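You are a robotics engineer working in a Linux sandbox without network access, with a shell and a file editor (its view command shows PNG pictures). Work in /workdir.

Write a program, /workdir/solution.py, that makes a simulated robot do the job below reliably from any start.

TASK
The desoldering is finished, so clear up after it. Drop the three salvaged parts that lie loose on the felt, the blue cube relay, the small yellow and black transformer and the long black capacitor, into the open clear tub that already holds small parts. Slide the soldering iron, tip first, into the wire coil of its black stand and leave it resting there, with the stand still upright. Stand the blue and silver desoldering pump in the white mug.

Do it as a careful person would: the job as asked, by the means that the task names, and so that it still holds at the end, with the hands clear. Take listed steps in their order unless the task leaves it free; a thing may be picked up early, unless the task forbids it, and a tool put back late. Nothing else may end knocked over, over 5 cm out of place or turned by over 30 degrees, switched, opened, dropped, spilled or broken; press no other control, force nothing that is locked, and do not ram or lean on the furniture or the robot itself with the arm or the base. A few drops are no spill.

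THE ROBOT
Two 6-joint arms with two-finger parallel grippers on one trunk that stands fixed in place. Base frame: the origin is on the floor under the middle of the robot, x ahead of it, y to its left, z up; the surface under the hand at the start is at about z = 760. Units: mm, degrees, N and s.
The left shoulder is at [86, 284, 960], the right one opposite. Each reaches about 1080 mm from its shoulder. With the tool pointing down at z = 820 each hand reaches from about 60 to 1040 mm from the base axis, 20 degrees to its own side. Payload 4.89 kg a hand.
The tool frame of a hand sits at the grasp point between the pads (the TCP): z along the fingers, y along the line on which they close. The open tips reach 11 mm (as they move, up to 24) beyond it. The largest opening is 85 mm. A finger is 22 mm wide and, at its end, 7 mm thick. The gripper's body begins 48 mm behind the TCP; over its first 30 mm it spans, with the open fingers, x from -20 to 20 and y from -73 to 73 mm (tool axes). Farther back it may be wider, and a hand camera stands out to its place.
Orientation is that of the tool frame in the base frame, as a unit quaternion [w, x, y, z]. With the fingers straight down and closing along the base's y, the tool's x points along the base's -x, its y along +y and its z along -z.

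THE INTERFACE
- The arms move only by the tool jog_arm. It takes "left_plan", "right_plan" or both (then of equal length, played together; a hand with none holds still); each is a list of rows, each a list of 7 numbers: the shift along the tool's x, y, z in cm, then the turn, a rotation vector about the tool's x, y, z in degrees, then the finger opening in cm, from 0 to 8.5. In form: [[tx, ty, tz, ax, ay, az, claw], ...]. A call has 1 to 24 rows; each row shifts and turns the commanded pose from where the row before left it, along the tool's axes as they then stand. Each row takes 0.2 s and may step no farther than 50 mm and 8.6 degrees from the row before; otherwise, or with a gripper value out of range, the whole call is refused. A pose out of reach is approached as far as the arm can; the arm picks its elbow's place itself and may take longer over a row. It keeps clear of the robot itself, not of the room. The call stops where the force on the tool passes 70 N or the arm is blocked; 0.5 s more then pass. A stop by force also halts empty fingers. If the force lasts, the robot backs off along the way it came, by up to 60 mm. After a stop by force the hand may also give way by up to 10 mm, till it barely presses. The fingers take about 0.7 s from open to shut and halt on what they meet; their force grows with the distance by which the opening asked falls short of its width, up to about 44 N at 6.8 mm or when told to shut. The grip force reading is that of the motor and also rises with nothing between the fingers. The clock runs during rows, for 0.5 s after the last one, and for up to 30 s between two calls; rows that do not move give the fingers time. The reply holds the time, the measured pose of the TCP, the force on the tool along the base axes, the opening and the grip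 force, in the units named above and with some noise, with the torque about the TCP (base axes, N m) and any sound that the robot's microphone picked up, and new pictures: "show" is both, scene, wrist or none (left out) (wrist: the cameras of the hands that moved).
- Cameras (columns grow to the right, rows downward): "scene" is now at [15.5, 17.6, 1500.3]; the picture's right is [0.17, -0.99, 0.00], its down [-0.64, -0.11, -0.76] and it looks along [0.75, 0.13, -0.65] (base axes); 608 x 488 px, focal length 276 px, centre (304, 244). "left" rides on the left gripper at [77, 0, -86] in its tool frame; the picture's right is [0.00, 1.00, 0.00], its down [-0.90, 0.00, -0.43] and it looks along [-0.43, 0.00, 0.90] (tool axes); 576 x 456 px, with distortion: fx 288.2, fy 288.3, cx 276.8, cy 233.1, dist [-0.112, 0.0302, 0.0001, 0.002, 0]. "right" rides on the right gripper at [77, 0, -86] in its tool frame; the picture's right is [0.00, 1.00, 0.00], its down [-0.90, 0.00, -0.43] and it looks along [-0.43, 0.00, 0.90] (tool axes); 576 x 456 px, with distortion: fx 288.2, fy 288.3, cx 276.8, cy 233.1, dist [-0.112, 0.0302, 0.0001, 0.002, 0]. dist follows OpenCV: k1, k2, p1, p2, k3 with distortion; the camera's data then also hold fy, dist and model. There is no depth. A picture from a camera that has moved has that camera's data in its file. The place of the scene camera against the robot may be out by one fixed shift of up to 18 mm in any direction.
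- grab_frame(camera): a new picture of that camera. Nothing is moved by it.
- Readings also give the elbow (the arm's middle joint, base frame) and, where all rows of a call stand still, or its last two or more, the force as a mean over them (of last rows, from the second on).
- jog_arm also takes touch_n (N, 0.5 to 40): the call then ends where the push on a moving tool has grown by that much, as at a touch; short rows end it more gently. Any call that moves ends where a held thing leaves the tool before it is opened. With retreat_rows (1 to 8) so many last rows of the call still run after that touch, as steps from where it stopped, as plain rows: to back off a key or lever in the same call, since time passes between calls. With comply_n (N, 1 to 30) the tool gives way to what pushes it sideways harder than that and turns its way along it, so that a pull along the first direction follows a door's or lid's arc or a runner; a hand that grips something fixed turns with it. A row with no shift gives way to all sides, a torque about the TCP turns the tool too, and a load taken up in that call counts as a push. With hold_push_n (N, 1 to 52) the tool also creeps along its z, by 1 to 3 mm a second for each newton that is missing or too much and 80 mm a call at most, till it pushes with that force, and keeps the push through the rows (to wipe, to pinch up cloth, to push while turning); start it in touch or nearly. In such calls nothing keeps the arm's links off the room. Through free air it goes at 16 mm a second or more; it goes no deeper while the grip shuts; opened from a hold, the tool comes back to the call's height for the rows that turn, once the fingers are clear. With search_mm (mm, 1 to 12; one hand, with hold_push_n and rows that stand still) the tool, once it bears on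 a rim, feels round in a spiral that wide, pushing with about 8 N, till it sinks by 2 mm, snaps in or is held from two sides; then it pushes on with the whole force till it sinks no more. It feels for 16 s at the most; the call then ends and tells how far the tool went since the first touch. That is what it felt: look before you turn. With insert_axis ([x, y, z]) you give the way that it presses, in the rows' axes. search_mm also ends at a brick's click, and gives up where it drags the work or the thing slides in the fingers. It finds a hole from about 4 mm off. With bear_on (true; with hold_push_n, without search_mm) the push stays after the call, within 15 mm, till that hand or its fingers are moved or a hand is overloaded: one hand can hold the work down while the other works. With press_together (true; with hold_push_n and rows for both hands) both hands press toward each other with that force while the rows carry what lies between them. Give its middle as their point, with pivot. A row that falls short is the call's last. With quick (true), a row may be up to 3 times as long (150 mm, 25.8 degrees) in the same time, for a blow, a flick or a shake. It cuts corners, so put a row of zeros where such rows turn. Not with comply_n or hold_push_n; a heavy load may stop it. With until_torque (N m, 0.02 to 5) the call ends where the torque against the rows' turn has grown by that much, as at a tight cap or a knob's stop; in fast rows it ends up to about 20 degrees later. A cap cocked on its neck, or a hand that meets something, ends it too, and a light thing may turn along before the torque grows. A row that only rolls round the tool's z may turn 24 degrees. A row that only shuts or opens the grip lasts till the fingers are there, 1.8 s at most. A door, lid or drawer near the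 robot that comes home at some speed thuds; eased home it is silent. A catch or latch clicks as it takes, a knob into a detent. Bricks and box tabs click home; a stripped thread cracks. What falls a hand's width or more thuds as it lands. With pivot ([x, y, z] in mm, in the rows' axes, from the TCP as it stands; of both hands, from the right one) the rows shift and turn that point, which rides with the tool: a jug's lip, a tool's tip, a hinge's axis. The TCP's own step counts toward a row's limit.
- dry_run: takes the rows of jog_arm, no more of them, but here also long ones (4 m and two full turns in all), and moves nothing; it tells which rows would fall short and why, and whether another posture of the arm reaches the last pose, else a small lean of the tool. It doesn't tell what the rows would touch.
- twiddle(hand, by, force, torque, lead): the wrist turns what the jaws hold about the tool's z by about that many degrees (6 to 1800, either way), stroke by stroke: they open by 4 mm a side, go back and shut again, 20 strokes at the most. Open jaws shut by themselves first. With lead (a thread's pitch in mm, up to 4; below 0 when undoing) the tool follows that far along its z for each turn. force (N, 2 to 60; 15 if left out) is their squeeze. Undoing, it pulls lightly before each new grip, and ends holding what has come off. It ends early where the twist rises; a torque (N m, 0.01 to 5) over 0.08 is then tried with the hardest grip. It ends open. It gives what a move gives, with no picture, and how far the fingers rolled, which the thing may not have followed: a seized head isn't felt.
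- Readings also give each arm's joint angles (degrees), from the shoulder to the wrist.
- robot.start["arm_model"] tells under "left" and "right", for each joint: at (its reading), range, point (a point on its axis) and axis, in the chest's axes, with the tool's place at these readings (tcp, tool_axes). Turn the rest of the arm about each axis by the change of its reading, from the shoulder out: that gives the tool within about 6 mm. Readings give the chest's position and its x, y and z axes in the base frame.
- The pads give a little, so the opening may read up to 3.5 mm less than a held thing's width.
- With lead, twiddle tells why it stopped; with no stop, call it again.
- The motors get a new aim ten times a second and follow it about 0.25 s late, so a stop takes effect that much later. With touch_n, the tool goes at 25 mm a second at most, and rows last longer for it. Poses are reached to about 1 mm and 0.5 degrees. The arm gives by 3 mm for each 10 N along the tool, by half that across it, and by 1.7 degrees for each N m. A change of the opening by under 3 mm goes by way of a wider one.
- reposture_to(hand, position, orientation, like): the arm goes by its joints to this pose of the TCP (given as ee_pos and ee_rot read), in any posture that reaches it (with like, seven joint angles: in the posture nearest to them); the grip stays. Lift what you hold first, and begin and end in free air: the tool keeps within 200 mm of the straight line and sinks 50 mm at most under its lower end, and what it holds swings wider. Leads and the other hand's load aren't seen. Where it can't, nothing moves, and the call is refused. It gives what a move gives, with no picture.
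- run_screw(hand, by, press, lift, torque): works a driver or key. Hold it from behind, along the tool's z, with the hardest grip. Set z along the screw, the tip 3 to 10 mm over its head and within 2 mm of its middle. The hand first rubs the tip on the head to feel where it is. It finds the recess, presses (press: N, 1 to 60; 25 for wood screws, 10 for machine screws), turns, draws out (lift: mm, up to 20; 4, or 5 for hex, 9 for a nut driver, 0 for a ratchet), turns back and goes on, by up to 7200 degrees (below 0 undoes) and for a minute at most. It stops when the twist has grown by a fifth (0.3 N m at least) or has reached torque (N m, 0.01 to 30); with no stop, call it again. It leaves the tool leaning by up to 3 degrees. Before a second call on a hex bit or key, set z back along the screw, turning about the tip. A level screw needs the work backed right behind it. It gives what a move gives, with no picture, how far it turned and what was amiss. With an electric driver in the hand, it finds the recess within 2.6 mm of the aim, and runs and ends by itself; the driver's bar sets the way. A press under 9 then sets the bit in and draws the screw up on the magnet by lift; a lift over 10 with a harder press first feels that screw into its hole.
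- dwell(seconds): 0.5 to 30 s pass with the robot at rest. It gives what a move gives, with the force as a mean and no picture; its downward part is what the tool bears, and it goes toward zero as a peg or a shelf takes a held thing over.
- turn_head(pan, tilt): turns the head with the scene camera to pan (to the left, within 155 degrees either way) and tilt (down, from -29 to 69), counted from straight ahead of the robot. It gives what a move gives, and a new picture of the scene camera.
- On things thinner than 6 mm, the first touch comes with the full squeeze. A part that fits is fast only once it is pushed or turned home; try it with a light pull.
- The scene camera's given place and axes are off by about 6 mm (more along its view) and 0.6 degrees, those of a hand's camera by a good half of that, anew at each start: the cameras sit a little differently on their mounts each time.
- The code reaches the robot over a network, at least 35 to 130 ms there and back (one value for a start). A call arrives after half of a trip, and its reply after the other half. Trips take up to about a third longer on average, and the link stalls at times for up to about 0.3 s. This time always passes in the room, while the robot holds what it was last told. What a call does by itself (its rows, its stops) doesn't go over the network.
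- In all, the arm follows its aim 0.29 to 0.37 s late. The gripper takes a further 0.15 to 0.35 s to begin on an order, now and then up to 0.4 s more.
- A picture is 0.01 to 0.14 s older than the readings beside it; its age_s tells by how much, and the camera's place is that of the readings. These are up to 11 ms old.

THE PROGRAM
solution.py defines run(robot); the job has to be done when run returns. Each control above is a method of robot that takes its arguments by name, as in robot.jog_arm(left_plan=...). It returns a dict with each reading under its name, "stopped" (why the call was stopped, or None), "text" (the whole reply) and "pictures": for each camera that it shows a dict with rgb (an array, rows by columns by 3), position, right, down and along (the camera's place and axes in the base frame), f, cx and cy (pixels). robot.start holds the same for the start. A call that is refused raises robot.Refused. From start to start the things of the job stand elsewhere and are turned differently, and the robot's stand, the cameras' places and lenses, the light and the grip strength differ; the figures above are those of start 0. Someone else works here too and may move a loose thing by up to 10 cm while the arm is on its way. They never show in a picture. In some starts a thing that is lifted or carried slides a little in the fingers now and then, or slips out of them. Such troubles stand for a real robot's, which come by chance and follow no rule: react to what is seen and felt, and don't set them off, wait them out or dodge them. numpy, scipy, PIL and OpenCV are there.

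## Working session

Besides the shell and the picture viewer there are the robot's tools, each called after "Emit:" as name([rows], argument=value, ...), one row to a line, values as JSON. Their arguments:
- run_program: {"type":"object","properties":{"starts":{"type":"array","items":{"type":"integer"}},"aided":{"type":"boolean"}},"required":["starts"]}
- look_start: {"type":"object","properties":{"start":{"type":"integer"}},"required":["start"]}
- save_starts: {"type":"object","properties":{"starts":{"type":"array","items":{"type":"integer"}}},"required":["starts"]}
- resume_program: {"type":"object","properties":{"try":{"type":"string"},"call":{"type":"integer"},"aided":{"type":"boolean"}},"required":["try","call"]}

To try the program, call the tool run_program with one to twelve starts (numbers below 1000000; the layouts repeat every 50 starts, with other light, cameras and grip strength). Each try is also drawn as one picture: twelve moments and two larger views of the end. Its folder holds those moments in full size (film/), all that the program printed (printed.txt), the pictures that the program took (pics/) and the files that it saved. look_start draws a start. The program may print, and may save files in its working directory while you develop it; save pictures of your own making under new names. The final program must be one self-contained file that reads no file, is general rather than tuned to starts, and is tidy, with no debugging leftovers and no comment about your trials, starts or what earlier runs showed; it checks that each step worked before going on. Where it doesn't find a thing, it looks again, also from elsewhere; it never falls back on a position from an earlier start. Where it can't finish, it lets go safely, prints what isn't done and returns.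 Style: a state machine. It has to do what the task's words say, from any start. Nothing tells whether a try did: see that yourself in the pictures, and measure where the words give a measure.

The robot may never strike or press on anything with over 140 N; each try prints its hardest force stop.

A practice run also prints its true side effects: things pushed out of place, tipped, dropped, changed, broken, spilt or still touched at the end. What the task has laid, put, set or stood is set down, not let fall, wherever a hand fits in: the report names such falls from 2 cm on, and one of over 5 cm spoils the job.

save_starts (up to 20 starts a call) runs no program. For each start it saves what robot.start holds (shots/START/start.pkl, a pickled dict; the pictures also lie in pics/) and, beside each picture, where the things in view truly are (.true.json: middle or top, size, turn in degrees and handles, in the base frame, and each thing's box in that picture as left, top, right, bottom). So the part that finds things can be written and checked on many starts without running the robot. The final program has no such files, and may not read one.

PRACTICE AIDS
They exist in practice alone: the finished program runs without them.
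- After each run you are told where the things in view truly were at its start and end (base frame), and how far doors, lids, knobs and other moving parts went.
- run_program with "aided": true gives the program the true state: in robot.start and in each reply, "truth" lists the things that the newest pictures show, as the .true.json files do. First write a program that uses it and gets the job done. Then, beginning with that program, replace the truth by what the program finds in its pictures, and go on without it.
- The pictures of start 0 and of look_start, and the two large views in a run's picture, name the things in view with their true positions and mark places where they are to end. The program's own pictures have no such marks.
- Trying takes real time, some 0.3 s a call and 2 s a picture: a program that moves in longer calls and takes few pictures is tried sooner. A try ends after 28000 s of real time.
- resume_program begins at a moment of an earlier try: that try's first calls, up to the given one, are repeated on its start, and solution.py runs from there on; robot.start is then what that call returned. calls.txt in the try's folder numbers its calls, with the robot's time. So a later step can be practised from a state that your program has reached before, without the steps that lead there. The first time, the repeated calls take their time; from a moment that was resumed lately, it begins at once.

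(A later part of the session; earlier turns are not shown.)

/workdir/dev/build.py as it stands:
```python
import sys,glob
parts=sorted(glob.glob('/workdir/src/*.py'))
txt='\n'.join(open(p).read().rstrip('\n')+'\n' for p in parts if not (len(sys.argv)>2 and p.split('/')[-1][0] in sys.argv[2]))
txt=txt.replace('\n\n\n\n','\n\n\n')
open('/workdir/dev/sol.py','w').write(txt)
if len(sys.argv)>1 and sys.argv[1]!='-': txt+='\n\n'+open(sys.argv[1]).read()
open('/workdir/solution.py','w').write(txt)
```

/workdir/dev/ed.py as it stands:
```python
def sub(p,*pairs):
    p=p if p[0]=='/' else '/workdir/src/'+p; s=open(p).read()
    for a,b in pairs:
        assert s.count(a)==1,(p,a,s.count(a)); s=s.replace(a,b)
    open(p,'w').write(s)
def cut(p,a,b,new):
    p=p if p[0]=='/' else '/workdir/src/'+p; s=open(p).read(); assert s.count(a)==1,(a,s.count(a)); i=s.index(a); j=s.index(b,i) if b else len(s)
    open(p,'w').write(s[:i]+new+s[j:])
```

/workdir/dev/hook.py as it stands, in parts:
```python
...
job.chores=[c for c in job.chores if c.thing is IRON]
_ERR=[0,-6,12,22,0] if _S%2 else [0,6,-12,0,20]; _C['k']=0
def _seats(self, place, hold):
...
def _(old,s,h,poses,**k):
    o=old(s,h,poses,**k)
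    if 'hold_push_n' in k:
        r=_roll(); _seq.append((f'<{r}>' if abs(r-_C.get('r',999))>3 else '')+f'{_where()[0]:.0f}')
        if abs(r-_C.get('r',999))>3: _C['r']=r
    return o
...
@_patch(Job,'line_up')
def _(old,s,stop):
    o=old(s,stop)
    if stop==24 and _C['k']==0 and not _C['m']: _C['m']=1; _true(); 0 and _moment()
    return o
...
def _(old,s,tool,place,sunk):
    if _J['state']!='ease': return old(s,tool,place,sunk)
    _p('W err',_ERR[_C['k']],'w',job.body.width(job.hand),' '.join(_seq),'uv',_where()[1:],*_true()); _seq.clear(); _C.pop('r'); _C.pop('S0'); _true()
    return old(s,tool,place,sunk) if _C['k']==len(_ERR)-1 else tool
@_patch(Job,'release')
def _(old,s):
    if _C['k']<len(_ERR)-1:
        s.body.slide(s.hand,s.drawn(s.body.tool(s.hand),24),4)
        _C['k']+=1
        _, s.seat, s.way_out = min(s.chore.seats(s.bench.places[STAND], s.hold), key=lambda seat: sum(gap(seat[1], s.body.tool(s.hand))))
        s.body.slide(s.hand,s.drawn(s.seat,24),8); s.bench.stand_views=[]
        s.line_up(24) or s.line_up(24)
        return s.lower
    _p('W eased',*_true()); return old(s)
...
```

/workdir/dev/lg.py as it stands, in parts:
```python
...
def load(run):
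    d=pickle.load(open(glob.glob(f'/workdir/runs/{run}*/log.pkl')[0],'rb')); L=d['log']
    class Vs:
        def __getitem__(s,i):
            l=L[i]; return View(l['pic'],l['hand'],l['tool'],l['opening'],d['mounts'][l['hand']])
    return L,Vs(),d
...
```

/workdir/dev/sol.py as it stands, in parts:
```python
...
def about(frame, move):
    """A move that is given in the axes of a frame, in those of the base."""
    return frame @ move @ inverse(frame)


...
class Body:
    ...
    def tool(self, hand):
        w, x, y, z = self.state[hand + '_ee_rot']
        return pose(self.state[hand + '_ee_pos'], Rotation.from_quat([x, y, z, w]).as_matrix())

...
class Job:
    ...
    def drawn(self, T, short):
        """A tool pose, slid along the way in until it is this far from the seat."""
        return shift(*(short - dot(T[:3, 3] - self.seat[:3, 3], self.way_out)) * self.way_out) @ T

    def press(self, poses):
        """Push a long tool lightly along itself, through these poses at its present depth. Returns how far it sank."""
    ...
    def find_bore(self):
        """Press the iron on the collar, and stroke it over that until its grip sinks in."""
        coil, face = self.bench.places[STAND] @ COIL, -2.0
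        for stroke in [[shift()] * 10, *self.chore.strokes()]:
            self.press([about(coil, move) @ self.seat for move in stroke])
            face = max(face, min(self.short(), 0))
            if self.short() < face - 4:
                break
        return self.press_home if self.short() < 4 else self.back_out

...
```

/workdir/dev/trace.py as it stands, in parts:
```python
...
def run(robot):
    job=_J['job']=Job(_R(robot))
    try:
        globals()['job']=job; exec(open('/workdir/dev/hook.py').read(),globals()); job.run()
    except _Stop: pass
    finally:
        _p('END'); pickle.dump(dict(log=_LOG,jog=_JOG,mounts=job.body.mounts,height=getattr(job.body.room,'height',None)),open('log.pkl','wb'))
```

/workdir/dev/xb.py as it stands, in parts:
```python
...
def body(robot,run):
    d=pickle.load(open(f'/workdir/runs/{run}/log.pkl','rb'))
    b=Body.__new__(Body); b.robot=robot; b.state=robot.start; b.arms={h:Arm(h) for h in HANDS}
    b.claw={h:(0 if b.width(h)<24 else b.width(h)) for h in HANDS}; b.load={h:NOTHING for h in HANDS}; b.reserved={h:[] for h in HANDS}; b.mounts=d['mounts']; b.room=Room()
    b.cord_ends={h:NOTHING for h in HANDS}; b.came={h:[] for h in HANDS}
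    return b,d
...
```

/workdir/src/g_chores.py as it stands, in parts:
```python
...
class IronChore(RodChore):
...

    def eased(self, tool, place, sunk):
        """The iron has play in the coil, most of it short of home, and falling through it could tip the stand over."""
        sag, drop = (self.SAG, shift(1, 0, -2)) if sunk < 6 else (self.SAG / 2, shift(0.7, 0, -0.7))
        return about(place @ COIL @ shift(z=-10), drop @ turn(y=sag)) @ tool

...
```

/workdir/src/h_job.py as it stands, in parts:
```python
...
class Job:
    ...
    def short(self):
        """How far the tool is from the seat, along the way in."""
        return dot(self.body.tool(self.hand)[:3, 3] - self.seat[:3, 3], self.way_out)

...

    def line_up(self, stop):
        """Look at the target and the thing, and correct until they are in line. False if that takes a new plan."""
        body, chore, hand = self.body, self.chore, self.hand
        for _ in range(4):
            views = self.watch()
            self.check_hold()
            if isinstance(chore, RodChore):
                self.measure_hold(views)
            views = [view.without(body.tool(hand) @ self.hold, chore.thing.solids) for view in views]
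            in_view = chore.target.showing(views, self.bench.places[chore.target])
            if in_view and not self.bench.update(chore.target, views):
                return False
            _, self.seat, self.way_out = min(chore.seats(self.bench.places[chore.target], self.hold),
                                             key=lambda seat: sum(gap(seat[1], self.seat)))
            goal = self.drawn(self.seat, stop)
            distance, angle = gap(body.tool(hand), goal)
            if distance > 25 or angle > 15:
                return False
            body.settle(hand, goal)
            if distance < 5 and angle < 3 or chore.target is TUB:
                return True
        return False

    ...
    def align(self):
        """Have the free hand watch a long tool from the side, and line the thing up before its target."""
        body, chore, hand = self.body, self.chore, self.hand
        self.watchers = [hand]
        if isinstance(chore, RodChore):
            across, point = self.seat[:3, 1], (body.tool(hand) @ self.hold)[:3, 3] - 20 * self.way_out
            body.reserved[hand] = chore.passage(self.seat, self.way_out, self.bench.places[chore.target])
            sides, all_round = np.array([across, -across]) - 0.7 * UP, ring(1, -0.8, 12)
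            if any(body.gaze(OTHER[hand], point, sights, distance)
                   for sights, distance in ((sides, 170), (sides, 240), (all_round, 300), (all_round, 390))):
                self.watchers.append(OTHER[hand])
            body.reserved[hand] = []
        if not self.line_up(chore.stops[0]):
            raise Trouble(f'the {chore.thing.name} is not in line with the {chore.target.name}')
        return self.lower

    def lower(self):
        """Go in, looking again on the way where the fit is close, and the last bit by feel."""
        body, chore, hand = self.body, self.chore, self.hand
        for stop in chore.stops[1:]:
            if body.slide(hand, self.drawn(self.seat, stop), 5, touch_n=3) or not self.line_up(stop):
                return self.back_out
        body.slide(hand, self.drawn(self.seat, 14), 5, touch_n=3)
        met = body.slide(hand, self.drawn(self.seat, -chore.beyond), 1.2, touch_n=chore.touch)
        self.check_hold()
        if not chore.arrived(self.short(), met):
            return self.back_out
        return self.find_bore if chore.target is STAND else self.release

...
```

```bash
cd /workdir && cat src/a_base.py src/e_robot.py src/f_bench.py
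```

```text
"""Clear up after desoldering: parts into the tub, iron into its stand, pump into the mug.

The hand cameras survey the bench and are calibrated on the felt's pattern. Each thing is found
by laying a model of its shape and colours over the pictures, and is looked at again just
before it is touched. A model of the arms keeps every move clear of what was seen. Units: mm,
degrees and N.
"""
import collections
import copy
import itertools

import cv2
import numpy as np
from scipy import ndimage
from scipy.optimize import least_squares
from scipy.spatial.transform import Rotation

TABLE = 760.0
HIGH = 1185.0
HANDS = ('left', 'right')
OTHER = dict(left='right', right='left')
SIDE = dict(left=1, right=-1)
UP = np.array([0.0, 0.0, 1.0])
NOTHING = np.zeros((0, 4))


class Trouble(Exception):
    """A step did not work out."""


# ---------------------------------------------------------------- geometry

def unit(v):
    v = np.asarray(v, float)
    return v / np.maximum(np.linalg.norm(v, axis=-1, keepdims=True), 1e-9)


def dot(a, b):
    return (a * b).sum(-1)


def heading(degrees):
    return np.array([np.cos(np.radians(degrees)), np.sin(np.radians(degrees)), 0.0])


def pose(position=(0, 0, 0), rotation=np.eye(3)):
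    T = np.eye(4)
    T[:3, :3], T[:3, 3] = rotation, position
    return T


def shift(x=0.0, y=0.0, z=0.0):
    return pose((x, y, z))


def turn(x=0.0, y=0.0, z=0.0):
    """The pose that only turns, by this rotation vector."""
    return pose(rotation=Rotation.from_rotvec([x, y, z], degrees=True).as_matrix())


def apply(T, points):
    return np.asarray(points, float) @ T[:3, :3].T + T[:3, 3]


def inverse(T):
    return pose(-T[:3, :3].T @ T[:3, 3], T[:3, :3].T)


def about(frame, move):
    """A move that is given in the axes of a frame, in those of the base."""
    return frame @ move @ inverse(frame)


def yaw_of(T):
    return float(np.degrees(np.arctan2(T[1, 0], T[0, 0])))


def gap(A, B):
    """Distance and angle between two poses."""
    cosine = (np.trace(A[:3, :3].T @ B[:3, :3]) - 1) / 2
    return np.linalg.norm(A[:3, 3] - B[:3, 3]), np.degrees(np.arccos(np.clip(cosine, -1, 1)))


def between(A, B, step=10.0, angle=3.0):
    """Poses on the straight way from A to B, with both ends."""
    distance, degrees = gap(A, B)
    t = np.linspace(0, 1, int(max(distance / step, degrees / angle)) + 2)[:, None]
    spin = Rotation.from_matrix(A[:3, :3].T @ B[:3, :3]).as_rotvec()
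    T = np.tile(np.eye(4), (len(t), 1, 1))
    T[:, :3, :3] = A[:3, :3] @ Rotation.from_rotvec(spin * t).as_matrix()
    T[:, :3, 3] = A[:3, 3] + t * (B[:3, 3] - A[:3, 3])
    return T


def downward(yaw, pitch=0.0, roll=0.0):
    """Fingers down with the camera towards `yaw`; pitch swings them towards the camera's side."""
    return turn(z=yaw) @ turn(x=180) @ turn(y=pitch) @ turn(x=roll)


def ring(radius, z=0.0, count=24):
    a = np.linspace(0, 2 * np.pi, count, endpoint=False)
    return np.column_stack([radius * np.cos(a), radius * np.sin(a), np.full(count, float(z))])


def box(*ranges):
    return np.array(list(itertools.product(*ranges)), float)


def beads(a, b, radius, count):
    """Balls (x, y, z, radius) strung from a to b."""
    return np.column_stack([np.linspace(a, b, count), np.broadcast_to(radius, count)])


def moved(T, balls):
    return np.column_stack([apply(T, balls[:, :3]), balls[:, 3]])


def lowest(balls):
    return np.min(balls[:, 2] - balls[:, 3])


def nearness(balls, others):
    """For each of the balls, the free space to the nearest of the others."""
    a, b = balls[..., :3], others[:, :3]
    square = dot(a, a)[..., None] + dot(b, b) - 2 * a @ b.T
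    return (np.sqrt(np.maximum(square, 0)) - others[:, 3]).min(-1) - balls[..., 3]


def floor_grid(x0, x1, y0, y1, z, step):
    X, Y = np.meshgrid(np.arange(x0, x1, step), np.arange(y0, y1, step), indexing='ij')
    return np.stack([X, Y, np.full(X.shape, z)], -1).astype(np.float32)


# ---------------------------------------------------------------- moving and looking

PARK = {hand: shift(380, 400 * SIDE[hand], HIGH) @ downward(180) for hand in HANDS}
TRUNK = np.vstack([beads((0, 0, 1300), (0, 0, 1560), 130, 4)]
                  + [beads((30, y, 700), (30, y, 1180), 165, 7) for y in (-70, 70)])
SWING = np.array([1, 1, 1, 2, 2, 3])  # Degrees of each joint that move the hand about equally far.


class Body:
    """The robot, with moves that are checked against the room."""
    MARGIN, SNAG = 12.0, 6.0
    ALOFT = 135.0  # Above all loose things, wherever they may have been put.
    SWAY = 0.2  # How far a load may swivel in the fingers, for each mm from the grip.

    def __init__(self, robot):
        self.robot, self.state = robot, robot.start
        self.arms = {hand: Arm(hand) for hand in HANDS}
        self.claw = {hand: 85.0 for hand in HANDS}
        self.load = {hand: NOTHING for hand in HANDS}
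        self.cord_ends = {hand: NOTHING for hand in HANDS}
        self.reserved = {hand: [] for hand in HANDS}
        self.mounts = {hand: inverse(self.tool(hand)) @ given_place(robot.start['pictures'][hand]) for hand in HANDS}
        self.came = {hand: [] for hand in HANDS}
        self.room = Room()

    def tool(self, hand):
        w, x, y, z = self.state[hand + '_ee_rot']
        return pose(self.state[hand + '_ee_pos'], Rotation.from_quat([x, y, z, w]).as_matrix())

    def joints(self, hand):
        return np.delete(np.array(self.state[hand + '_joint angles'], float), 2)

    def width(self, hand):
        return self.state[hand + '_width']

    def hindered(self, hand):
        return np.linalg.norm(self.state[hand + '_contact_force']) > self.SNAG

    def view(self, hand, picture):
        return View(picture, hand, self.tool(hand), self.width(hand), self.mounts[hand])

    def look(self, hand):
        return self.view(hand, self.robot.grab_frame(camera=hand)['pictures'][hand])

    def balls(self, hand, q, extra):
        """The balls of the links and those given in the tool frame, for rows of joint angles."""
        T, links = self.arms[hand].forward(q)
        centres = extra[:, :3] @ T[:, :3, :3].transpose(0, 2, 1) + T[:, None, :3, 3]
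        return links, np.dstack([centres, np.broadcast_to(extra[:, 3], centres.shape[:2])])

    def taken_by(self, hand, parked):
        """Balls, with room to spare, for an arm where it is or parks, and where it is about to go."""
        arm = self.arms[hand]
        q = np.array([arm.joints(PARK[hand]) if parked else self.joints(hand), *map(arm.joints, self.reserved[hand])])
        opening = max(self.width(hand), 45.0)
        links, front = self.balls(hand, q, np.vstack([hand_balls(opening), finger_balls(opening)]))
        cords = [hanging(moved(T, self.cord_ends[hand])) for T in (self.tool(hand), *self.reserved[hand][:2])]
        return np.vstack([*links, *front, moved(self.tool(hand), self.load[hand]), *cords]) + (0, 0, 0, 18)

    def clearance(self, hand, q, opening=None, load=None, ignore=None, pads=True, parked=False):
        """For rows of joint angles, the free space around each ball of the arm, the hand and its load."""
        opening = self.width(hand) if opening is None else opening
        extra = [hand_balls(opening), self.load[hand] if load is None else load]
        links, front = self.balls(hand, q, np.vstack(extra + [finger_balls(opening)] * pads))
        rest = self.taken_by(OTHER[hand], parked)
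        space = [self.room.clearance(links, rest) - 8, links[:, 10:, 2] - links[:, 10:, 3] - TABLE - 30,
                 self.room.clearance(front, np.vstack([rest, TRUNK]), ignore), front[..., 2] - front[..., 3] - TABLE]
        camera = front[:, len(extra[0]) - 2:, None]
        space.append((np.linalg.norm(camera[..., :3] - links[:, None, 10:25, :3], axis=-1)
                      - camera[..., 3] - links[:, None, 10:25, 3]).min(-1))
        space += [links[:, -4:-3, 0] - 200, nearness(links[:, 20:], TRUNK)]
        return np.concatenate(space, 1)

    def judge(self, hand, poses, **how):
        """The clearance at each of these tool poses; far below zero where one is out of reach."""
        arm = self.arms[hand]
        q = arm.joints(np.asarray(poses))
        result = np.full(len(q), -999.0)
        reached = np.flatnonzero(arm.slack(q) > 0)
        for some in np.array_split(reached, len(reached) // 80 + 1):
            if len(some):
                result[some] = self.clearance(hand, q[some], **how).min(1)
        return result

    def rank(self, hand, costs, poses, least, count=1, **how):
        """The best (cost, index) of these rows of tool poses; tight room, tight joints and a long way cost more."""
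        costs, poses, arm = np.asarray(costs, float), np.asarray(poses), self.arms[hand]
        q = arm.joints(poses)
        slack = arm.slack(q).min(1)
        way = np.abs((q[:, 0] - self.joints(hand)) / SWING).max(1)
        costs = costs + np.maximum(14 - slack, 0) + way / 10
        order, best = [k for k in np.argsort(costs) if slack[k] > 2], []
        for first in range(0, len(order), 60):
            some = order[first:first + 60]
            if len(best) == count and best[-1][0] <= costs[some[0]]:
                break
            room = self.judge(hand, poses[some].reshape(-1, 4, 4), **how).reshape(len(some), -1).min(1)
            extra = np.interp(room - least, (0, 6, 15), (170, 18, 0))
            best += [(costs[k] + e, k) for k, e, r in zip(some, extra, room) if r >= least]
            best = sorted(best)[:count]
        return best

    def route(self, hand, goal, start=None, detours=500, load=None, **how):
        """A way to a tool pose, as straight legs of joint angles, or None. It is narrow only where its ends are."""
        arm, here = self.arms[hand], self.tool(hand) if start is None else start
        ends = np.array([arm.joints(here), arm.joints(goal)])
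        if np.isnan(ends).any():
            return None
        load = self.load[hand] if load is None else load
        how['load'] = load + np.outer(np.linalg.norm(load[:, :3], axis=1), (0, 0, 0, self.SWAY))
        first, last = self.clearance(hand, ends, **how) - 1.0
        balls = np.vstack([hand_balls(85), finger_balls(self.width(hand)), how['load']])
        aloft = [max(TABLE + self.ALOFT - lowest(moved(T, balls)), 0) for T in (here, goal)]
        rises = box((0, 40, 100, 180), (0, 40, 100, 180))
        rises = rises[np.argsort(rises.sum(1), kind='stable')]
        vias = [[arm.joints(shift(z=h) @ T) for h, T in zip(rise, (here, goal)) if h]
                for rise in (*rises + aloft, *rises)] + [self.came[hand][:0:-1], self.came[hand][::-1]]
        random = np.random.default_rng(int(self.state['time_s']))
        for spread in np.linspace(8, 45, detours):
            middles = [ends[0] + t * (ends[1] - ends[0]) for t in ((0.5,), (0.2, 0.8))[random.integers(2)]]
            jump = random.normal(0, spread, 6) * (0.6, 0.6, 0.6, 1, 1, 0.5) - (0, spread / 2, 0, 0, 0, 0)
            vias.append([np.clip(m + jump, arm.LOW, arm.HIGH) for m in middles])
        for widening, via in itertools.product((1.5, 0.0), vias):
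            stops = np.array([ends[0], *via, ends[1]])
            if np.isnan(stops).any():
                continue
            legs = [np.linspace(a, b, int(np.abs((b - a) / SWING).max()) + 2) for a, b in zip(stops, stops[1:])]
            q = np.vstack(legs)
            gone = widening * np.arange(len(q))[:, None]
            needed = np.minimum(self.MARGIN, np.minimum(first + gone, last + gone[::-1]))
            if all((self.clearance(hand, q[::k], **how) >= needed[::k]).all() for k in (8, 1)):
                return legs
        return None

    def jog(self, hand, poses, **options):
        """One call, with a row from each of these poses to the next. Returns why it stopped, or None."""
        rows = []
        for A, B in zip(poses, poses[1:]):
            D = inverse(A) @ B
            spin = Rotation.from_matrix(D[:3, :3]).as_rotvec(degrees=True)
            rows.append([float(v) for v in (*D[:3, 3] / 10, *spin, self.claw[hand] / 10)])
        self.state = self.robot.jog_arm(**{hand + '_plan': rows}, **options)
        return self.state['stopped']

    def follow(self, hand, poses, step, **options):
        """Jog through these poses, `step` mm a row at most. Returns why it stopped, or None."""
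        stops = [poses[0]]
        for T, following in zip(poses[1:], list(poses[2:]) + [None]):
            distance, angle = (np.inf, 0) if following is None else gap(stops[-1], following)
            if distance > step or angle > min(8.0, step / 4):
                stops += list(between(stops[-1], T, step * 1.001, 8.01)[1:])
        for rows in np.array_split(np.arange(len(stops) - 1), (len(stops) - 2) // 24 + 1):
            stopped = self.jog(hand, stops[rows[0]:rows[-1] + 2], **options)
            distance, angle = gap(self.tool(hand), stops[rows[-1] + 1])
            if stopped or self.hindered(hand) or distance > 8 or angle > 3:
                return stopped or f'the {hand} hand was held back'
        return None

    def slide(self, hand, goal, step=15.0, **options):
        """Go straight to a pose. Returns why the move stopped, or None."""
        return self.follow(hand, [self.tool(hand), goal], step, **options)

    def settle(self, hand, goal, step=15.0):
        """Take out what is left between the tool and a pose close by."""
        distance, angle = gap(self.tool(hand), goal)
        if distance > 0.8 or angle > 0.4:
            self.slide(hand, goal, step)

    def travel(self, hand, goal, step=36.0):
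        """Go to a pose by a free way, slowly where that is narrow, and by a new way if the arm falls short."""
        for _ in range(3):
            legs = self.route(hand, goal)
            if legs is None:
                raise Trouble(f'no free way for the {hand} hand')
            self.came[hand] = [q[0] for q in legs]
            for q in legs:
                narrow = self.clearance(hand, q).min() < 22
                stopped = self.follow(hand, self.arms[hand].forward(q)[0], min(step, 20.0) if narrow else step)
                if stopped:
                    break
            if self.hindered(hand):
                self.retrace(hand, np.vstack(legs))
                break
            if not stopped or self.state['stopped']:
                break
        if stopped:
            raise Trouble(stopped)

    def retrace(self, hand, q):
        """Something pushes or pulls at the hand: go back along the rows of joint angles that led here."""
        reached = np.argmin(np.abs((q - self.joints(hand)) / SWING).max(1))
        self.follow(hand, [self.tool(hand), *self.arms[hand].forward(q[reached::-1])[0]], 20.0)

    def visit(self, hand, poses, step=36.0, **how):
        """Travel to the first of these poses to which there is a free way. False if there is none."""
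        for T in poses:
            if self.route(hand, T, **how):
                self.travel(hand, T, step)
                return True
        return False

    def soar(self, hand, T, height):
        """Go over a pose, as near to this height as the arm's reach and the room allow."""
        offsets = box((0, -60, -120), [0], TABLE + height - T[2, 3] - np.arange(0, 150, 30))
        poses = np.array([shift(*offset) @ T for offset in offsets])
        best = self.rank(hand, -offsets @ (0.25, 0, 0.5), poses[:, None], 12, 4)
        self.visit(hand, [poses[k] for _, k in best], 24, detours=0)

    def set_claw(self, hand, opening):
        self.claw[hand] = float(np.clip(opening, 0, 85))
        self.state = self.robot.jog_arm(**{hand + '_plan': [[0] * 6 + [self.claw[hand] / 10]] * 2})

    def park(self, hand):
        if gap(self.tool(hand), PARK[hand])[0] > 10:
            self.travel(hand, PARK[hand])

    def gaze(self, hand, point, sights, distance):
        """Aim a camera at a point, as near to one of these lines of sight as the room allows. False if it can't."""
        offset = np.array([20.0, 0.0, distance])
        eye = self.mounts[hand][:3, 3]
        if not len(self.load[hand]) and self.claw[hand] < 85 and self.judge(hand, [self.tool(hand)], opening=85.0) > 5:
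            self.set_claw(hand, 85)
        turns = np.array([downward(*angles) for angles in itertools.product(
            range(0, 360, 30), range(-45, 46, 15), range(-45, 46, 15))])
        off = np.degrees(np.arccos(np.clip(turns[:, :3, :3] @ unit(offset - eye) @ unit(sights).T, -1, 1))).min(1)
        poses = np.array([shift(*point) @ R @ shift(*-offset) for R in turns[off < 40]])
        ray = beads(eye, offset - 70 * unit(offset - eye), -15, 12)
        best = self.rank(hand, off[off < 40], poses[:, None], 12, 4, load=np.vstack([self.load[hand], ray]))
        return self.visit(hand, [poses[k] for _, k in best])

class Bench:
    """Where the things were last known to be, and the looking that finds them."""

    def __init__(self, body):
        self.body, self.places, self.first_places, self.sure, self.lost = body, {}, {}, set(), set()
        self.views, self.stand_views, self.recent, self.sweeps = [], [], collections.deque(maxlen=8), 0

    def note(self, model, T, views=()):
        """The thing is at T; these views showed it to have come there."""
        if model is STAND and views:
            self.stand_views = STAND.showing(views, T)
        self.places[model] = T
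        self.first_places.setdefault(model, T)
        self.sure.add(model)
        self.body.room.put(model, T)

    def take(self, model):
        """The thing has left its place in a hand."""
        self.sure.discard(model)
        self.lost.discard(model)
        self.body.room.take(model)

    def lose(self, model):
        """The thing may have fallen or been moved."""
        self.sure.discard(model)
        if model in PARTS and model in self.first_places:
            self.lost.add(model)

    def look(self, hand):
        self.recent.append(self.body.look(hand))
        return self.recent[-1]

    def survey(self):
        """Calibrate the cameras, map the bench and find the things: from above all that may stand there, then close."""
        body = self.body
        views = [body.look(hand) for hand in HANDS]
        for hand in HANDS:
            body.park(hand)
            views.append(body.look(hand))
        for hand, side in SIDE.items():
            for T in (shift(790, side * 190, HIGH) @ downward(side * -45, 18),
                      shift(480, side * 250, HIGH) @ downward(180, 8)):
                body.travel(hand, T)
                views.append(body.look(hand))
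            body.park(hand)
        body.room.carve(views)
        for hand, side in SIDE.items():
            for x, y, yaw, pitch in ((600, 60, -90, -10), (700, -20, 90, 15)):
                poses = np.array([shift(x - back, side * (y - over), 960 + up) @ downward(side * yaw, pitch)
                                  for up, over, back in box((0, 40, 80, 150), (0, 60, 120), (0, 80))])
                if body.visit(hand, poses[body.judge(hand, poses) > 25][:3]):
                    views.append(body.look(hand))
            body.park(hand)
        body.mounts = calibrate(views, body.mounts)
        body.room.carve(views)
        self.views = views
        for model in THINGS:
            self.search(model, views, BENCH)

    def sweep(self):
        """Close views all over the bench, each time from another side."""
        body, views = self.body, []
        self.sweeps += 1
        for hand in HANDS:
            body.park(OTHER[hand])
            for x, y in ((520, 100), (520, 320), (800, 320), (800, 100)):
                if body.gaze(hand, (x, SIDE[hand] * y, TABLE), [heading(140 * self.sweeps) - 3 * UP], 260):
                    views.append(body.look(hand))
        return views

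    def vacant(self, model, T):
        """Whether a part or a vessel at T would be neither in a vessel nor a piece of a larger thing."""
        point = apply(T, model.middle)[:2]
        if model in PARTS or model in (TUB, MUG):
            others = (TUB, MUG, STAND, IRON, PUMP) if model in PARTS else (TUB, MUG)
            for other in self.sure.intersection(others) - {model}:
                balls = moved(self.places[other], other.footing)
                if (np.linalg.norm(balls[:, :2] - point, axis=1) < balls[:, 3] + getattr(model, 'radius', 3)).any():
                    return False
        return True

    def likenesses(self, model):
        return [model, FALLEN[model]] if model in self.lost else [model]

    def was_vacant(self, model, T):
        """Whether nothing but this part lay at T when the bench was surveyed."""
        covered = FALLEN[model].quality(model.showing(self.views, T), T, alone=False)
        return self.vacant(model, T) and (covered < 0.3 or gap(T, self.first_places[model])[0] < 20)

    def search(self, model, views, area, strictness=1.0):
        """Find a thing in an area (x0, x1, y0, y1). Returns whether the views show it there."""
        self.sure.discard(model)
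        for likeness, allowed in zip(self.likenesses(model), (self.vacant, self.was_vacant)):
            quality, T = likeness.find(views, area, lambda T: allowed(model, T)) if views else (0.0, None)
            if quality >= likeness.least * (strictness if likeness is model else 1):
                self.note(model, T, views)
                return True
        return False

    def nearby(self, model, view, place):
        """Where a view shows a thing that has hardly moved from a place, or None."""
        for likeness in self.likenesses(model):
            quality, T = likeness.track([view], place)
            if quality >= likeness.least and gap(T, place)[0] < 6:
                return T
        return None

    def update(self, model, views):
        """Take a thing's place from new views, which may show it moved. Returns whether they show it."""
        place = self.places[model]
        quality, T = model.track(views, place)
        if quality < 1.5 * model.least:
            return self.search(model, views, around(apply(place, model.middle), 130))
        if model is STAND and gap(T, place)[0] < 7:  # It has not moved, so the earlier views add their sides.
            T, views = STAND.fit(self.stand_views + STAND.showing(views, T), T), []
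        self.note(model, T, views)
        return True

    def review(self, views):
        """Follow the things that stand on the bench, where these views clearly show one of them shifted."""
        for model in self.sure & {TUB, MUG, STAND}:
            place = self.places[model]
            if views and model.track(views, place)[0] < 1.5 * model.least:
                quality, T = model.find(views, around(place[:3, 3], 120), lambda T: self.vacant(model, T))
                if quality >= 1.5 * model.least and gap(T, place)[0] > 12 and gap(T, place)[1] < 60:
                    self.note(model, T, views)

    def glances(self, model, hands):
        """Ever more views of a thing's last place, from above and from the sides."""
        body, views = self.body, []
        point = np.r_[apply(self.places[model], model.middle)[:2], TABLE + 30]
        for hand in hands:
            if not len(body.load[OTHER[hand]]):
                body.park(OTHER[hand])
            for sight in (-UP, heading(50) - 1.5 * UP, heading(-50) - 1.5 * UP):
                if body.gaze(hand, point, [sight], 310 if model is STAND else 240):
                    views.append(self.look(hand))
                    yield views

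    def locate(self, model, hands):
        """Make sure of a thing: about its last place, then with free hands all over the bench."""
        if model not in self.sure and model in self.places:
            area = around(apply(self.places[model], model.middle), 200)
            any(self.search(model, views, area) for views in self.glances(model, hands))
        if model not in self.sure and not any(len(load) for load in self.body.load.values()):
            self.search(model, self.sweep(), BENCH)
        if model not in self.sure:
            raise Trouble(f'the {model.name} was not found')

    def share(self, colour, spots, without=None):
        """How much of a colour the nearest views show on the felt under these spots, with one thing left out."""
        spots = np.dstack([spots[..., :2], np.full(spots.shape[:2], TABLE + 3)])
        covered, known = 0, 1e-9
        for view in (*self.views, *self.recent):
            view = view.without(self.places[without], without.solids) if without else view
            weight = view.sample(view.seen, spots) * (200 / np.linalg.norm(view.eye - spots[0, 0])) ** 4
            covered, known = covered + weight * view.sample(view.grade(colour), spots), known + weight
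        return covered / known

    def clutter(self, model, grips, width, opening):
        """For each grip on a thing, the share of the felt under the fingers that something else covers."""
        ys = np.linspace(width / 2 + 5, opening / 2 + 9, 6)
        tips = box(np.linspace(-13, 13, 7), np.r_[ys, -ys], [finger_reach(opening)])
        covered = ramp(self.share('any', np.array([apply(G, tips) for G in grips])), 0.3, 0.7).mean(1)
        fingers = np.array([moved(G, finger_balls(opening)) for G in grips])
        return np.maximum(covered, ramp(nearness(fingers, self.body.room.known(model)).min(1), 4, 0) / 2)

    def on_cord(self, model):
        """Whether something black runs up to a long thing from both sides."""
        sides = np.array([box(np.arange(10, model.length), side * np.arange(17, 23), [0]) for side in (1, -1)])
        return ((self.share('black', apply(self.places[model], sides), model) > 0.8).sum(1) > 5).all()

    def aside(self, model):
        """A pose on bare felt for a long thing, close to where it was."""
        offsets = np.vstack([ring(radius, count=16) for radius in (45, 60, 80, 110)])
        poses = [shift(*offset) @ self.places[model] for offset in offsets]
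        area = box(np.arange(-15, model.length + 15, 3), np.arange(-30, 31, 3), [0])
        covered = ramp(self.share('any', np.array([apply(T, area) for T in poses]), model), 0.3, 0.7).mean(1)
        to_iron = np.linalg.norm([(T - self.places[IRON])[:3, 3] for T in poses], axis=1)
        return poses[np.argmin(8000 * covered + np.linalg.norm(offsets, axis=1) - 0.5 * to_iron)]
```

```bash
cd /workdir && for s in 280 110 157 164; do echo == $s; grep -n -A14 "LOWER" runs/056_start$s/trace.txt | cut -c1-170 | tail -14; done; cat dev/w.sh dev/sum.sh
```

```text
== 280
45:[ 225|175.2|c61] LOWER iron
46-[ 230|175.2|c62]   jog right [830.4 -80.  961.6] F [ 0.1  0.9 -1.9] w 18.5 
47-[ 233|178.7|c64]   measure_hold tip [ 97.    0.  113.9] axis [-41.1] err [-0.3  0.7 -1.6 -0.4] tilt 56
48-[ 234|178.7|c64]   track stand 0.89 err [-0.3 -0.9  0.5] tilt 0
49-[ 234|178.7|c64]   stand at err [-0.2 -0.8  0.2] tilt 0
50-[ 239|182.5|c67]   jog right [823.6 -75.  953.8] F [-0.7 -0.1 -1.2] w 18.5 
51-[ 243|184.0|c68]   jog right [817.6 -73.3 944.9] F [-0.5  0.2 -1.4] w 18.5 
52-[ 243|186.7|c68]   touch at [65.7  0.4 -0. ]
53-[ 243|186.7|c68] FIND_BORE iron
54-[ 274|212.1|c79] PRESS_HOME iron
55-[ 274|212.1|c79] !! AttributeError("'IronChore' object has no attribute 'rolls'")
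56-[ 274|212.1|c79] END
== 110
43:[ 212|176.4|c59] LOWER iron
44-[ 217|176.4|c60]   jog left [830.7 -62.4 944.5] F [ 0.2 -0.1 -0.9] w 18.4 
45-[ 220|179.9|c62]   measure_hold tip [104.8   0.   78.8] axis [-29.5] err [-0.5  0.8 -0.6  1. ] tilt 56
46-[ 221|179.9|c62]   track stand 0.79 err [ 0.4 -0.4  0.1] tilt 0
47-[ 221|179.9|c62]   stand at err [ 0.7 -0.1  0.1] tilt 0
48-[ 228|183.2|c65]   jog left [825.4 -58.4 937.9] F [-0.4  0.  -0.2] w 18.4 
49-[ 232|184.7|c66]   jog left [818.5 -56.5 925.7] F [ 0.4 -0.8 -2. ] w 18.4 
50-[ 232|187.6|c66]   touch at [67.6 -0.4 -1.1]
51-[ 232|187.6|c66] FIND_BORE iron
52-[ 238|192.7|c68] PRESS_HOME iron
53-[ 238|192.7|c68] !! AttributeError("'IronChore' object has no attribute 'rolls'")
54-[ 238|192.7|c68] END
== 157
45:[ 215|178.9|c61] LOWER iron
46-[ 219|178.9|c62]   jog right [832.1 -77.6 954.6] F [ 0.6  0.  -0.1] w 18.2 
47-[ 222|182.5|c64]   measure_hold tip [115.9   0.   85. ] axis [-28.8] err [-0.7  0.7 -0.4 -0.4] tilt 55
48-[ 223|182.5|c64]   track stand 0.86 err [ 0.3 -1.6  1.2] tilt 0
49-[ 223|182.5|c64]   stand at err [ 1.2 -0.3  0.1] tilt 0
50-[ 229|186.5|c67]   jog right [825.1 -74.4 948.8] F [-0.3  0.3 -0.5] w 18.2 
51-[ 232|188.1|c68]   jog right [819.8 -72.1 937.9] F [-0.7  0.2 -0.1] w 18.2 
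52-[ 232|191.1|c68]   touch at [65.6 -0.2 -1.8]
53-[ 232|191.1|c68] FIND_BORE iron
54-[ 239|196.2|c70] PRESS_HOME iron
55-[ 239|196.2|c70] !! AttributeError("'IronChore' object has no attribute 'rolls'")
56-[ 239|196.2|c70] END
== 164
44:[ 231|180.5|c60] LOWER iron
45-[ 236|180.5|c61]   jog right [777.9 -74.6 945.7] F [0.3 0.5 0.2] w 18.3 
46-[ 239|184.1|c63]   measure_hold tip [-132.     0.    14.1] axis [0.7] err [-0.5 -0.2 -1.2 -0.1] tilt 55
47-[ 239|184.1|c63]   track stand 0.79 err [ 0.6 -1.3  0.5] tilt 0
48-[ 239|184.1|c63]   stand at err [ 0.7 -0.4 -0.1] tilt 0
49-[ 244|187.1|c66]   jog right [772.  -71.7 936.9] F [ 0.3 -0.1  0. ] w 18.3 
50-[ 247|188.3|c67]   jog right [763.8 -68.5 928.6] F [-0.1 -0.6 -0.5] w 18.3 
51-[ 247|191.2|c67]   touch at [66.3 -0.2  1. ]
52-[ 247|191.2|c67] FIND_BORE iron
53-[ 254|196.3|c69] PRESS_HOME iron
54-[ 254|196.3|c69] !! AttributeError("'IronChore' object has no attribute 'rolls'")
55-[ 254|196.3|c69] END
#!/bin/bash
for d in /workdir/runs/$1; do echo == $(basename $d); grep -E "\] W |!!|BACK_OUT" $d/trace.txt | sed -e 's/^\[[^]]*\] W*//' -e 's/  */ /g' | cut -c1-${2:-260}; done
#!/bin/bash
# sum.sh run-glob : short summary of traced runs
for d in /workdir/runs/$1; do echo == $(basename $d); grep -E "soar|touch at|work_in |!!|MOVED|heard|sound|BACK_OUT|SET_DOWN|fit_free.* 0\.[0-5]" $d/trace.txt | sed -e 's/^\[ *[0-9]*| *\([0-9]*\)\.[0-9]|\(c[0-9]*\)\]/\2/' -e 's/  */ /g' | grep -v 'fit_free [a-z]* 0.[6-9]' | cut -c1-150; done
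```

```bash
cd /workdir && python - <<'E'
import sys
sys.path.insert(0,'dev')
from ed import *
sub('g_chores.py',("    def eased(self, tool, place, sunk):","""    def rolls(self, way, short):
        \"\"\"Small turns about the iron's axis: none, then out to both sides and back, the wider the farther from home.\"\"\"
        count = int(np.clip((self.HOME + short) / 4 + 1, 1, 3))
        return [0] + [4 * way] * count + [-4 * way] * (2 * count + 1) + [4 * way] * (count + 1)

    def eased(self, tool, place, sunk):"""))
sub('h_job.py',("def line_up(self, stop):","def line_up(self, stop, play):"),
 ("if distance > 25 or angle > 15:","if distance > play or angle > 15:"),
 ("self.line_up(chore.stops[0])","self.line_up(chore.stops[0], 25)"),
 ("not self.line_up(stop)","not self.line_up(stop, 9)"))
sub('/workdir/dev/hook.py',("def _(old,s,stop):\n    o=old(s,stop)","def _(old,s,stop,play):\n    o=old(s,stop,play)"),
 ("; s.bench.stand_views=[]\n        s.line_up(24) or s.line_up(24)","\n        s.line_up(24,12)"),
 ("_ERR=[0,-6,12,22,0] if _S%2 else [0,6,-12,0,20]","_ERR=[0,-8,12,22] if _S%2 else [0,8,-12,18]"),
 ("if _C['k']==len(_ERR)-1 else tool","if _C['k']==len(_ERR)-1 or sunk<=13 else tool"),
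 ("    if _C['k']<len(_ERR)-1:\n","    if _C['k']<len(_ERR)-1 and s.short()<-13:\n"))
E
python dev/build.py dev/trace.py && python -c "import solution" && python - <<'E'
import pickle,numpy as np
np.set_printoptions(precision=1,suppress=True,linewidth=200)
for s in (280,110):
    d=pickle.load(open(f'/workdir/runs/056_start{s}/log.pkl','rb'))
    J=d['jog']; print(s)
    for j in J[-13:]: print(j['call'],np.array(j['pos']),j['f'],(j['stopped'] or '')[:60])
E
```

```text
280
67 [823.6 -75.  953.8] [-0.7 -0.1 -1.2] 
68 [817.6 -73.3 944.9] [-0.5  0.2 -1.4] 
69 [816.6 -72.7 942.4] [ 1.6 -0.5  0.8] 
70 [815.4 -71.7 943.2] [ 2.  -0.2  1.4] 
71 [817.1 -72.7 941.7] [ 1.1 -0.8  2. ] 
72 [816.7 -72.9 941.6] [ 0.1 -0.1  2. ] 
73 [816.  -72.3 942.3] [ 1.5 -0.1  0.4] 
74 [815.4 -73.6 942. ] [ 2.  -0.7  2.1] 
75 [817.3 -73.4 941.3] [0.4 0.1 1.9] 
76 [815.2 -70.8 942.5] [ 1.2 -0.3  2.7] 
77 [817.2 -71.7 941.1] [0.  1.7 0.2] 
78 [816.7 -71.8 939.4] [ 0.   0.3 -0.5] 
79 [812.5 -76.  937.5] [ 1.8 -1.2  1.8] 
110
51 [ 656.7 -299.4  945.4] [ 1.1  0.2 -0.8] 
52 [ 749.1 -196.8 1023.9] [ 0.8  0.9 -1.4] 
53 [ 808.1  -81.3 1137.6] [-0.7 -0.4 -1.7] 
54 [ 867.5  -81.9 1035. ] [ 0.4 -0.7 -1.4] 
55 [867.  -82.3 999.3] [ 0.8 -0.8 -1.5] 
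56 [ 726.6 -142.1 1002.6] [ 0.7  1.  -0.3] 
59 [868.9 -81.3 999. ] [-0.5  0.3  0.3] 
60 [830.7 -62.4 944.5] [ 0.2 -0.1 -0.9] 
63 [830.7 -62.6 945. ] [-0.2 -0.3  0. ] 
65 [825.4 -58.4 937.9] [-0.4  0.  -0.2] 
66 [818.5 -56.5 925.7] [ 0.4 -0.8 -2. ] 
67 [817.6 -54.6 926.1] [-0.9 -0.1  0.1] 
68 [814.7 -54.  922.8] [-0.3  0.9 -0.8] 
```

```bash
cd /workdir && python - <<'E'
import sys
sys.path.insert(0,'dev')
from ed import *
sub('h_job.py',("""            self.press([about(coil, move) @ self.seat for move in stroke])
""","""            self.press([about(coil, move) @ self.seat for move in stroke])
            if self.short() < face - 1.5:
                self.press([self.drawn(self.body.tool(self.hand), 0)] * 10)
"""))
E
python dev/build.py dev/trace.py && python -c "import solution" && grep -n "def rolls" solution.py && python -m pyflakes dev/sol.py
```

```text
1323:    def rolls(self, way, short):
python3.13: No module named pyflakes
```

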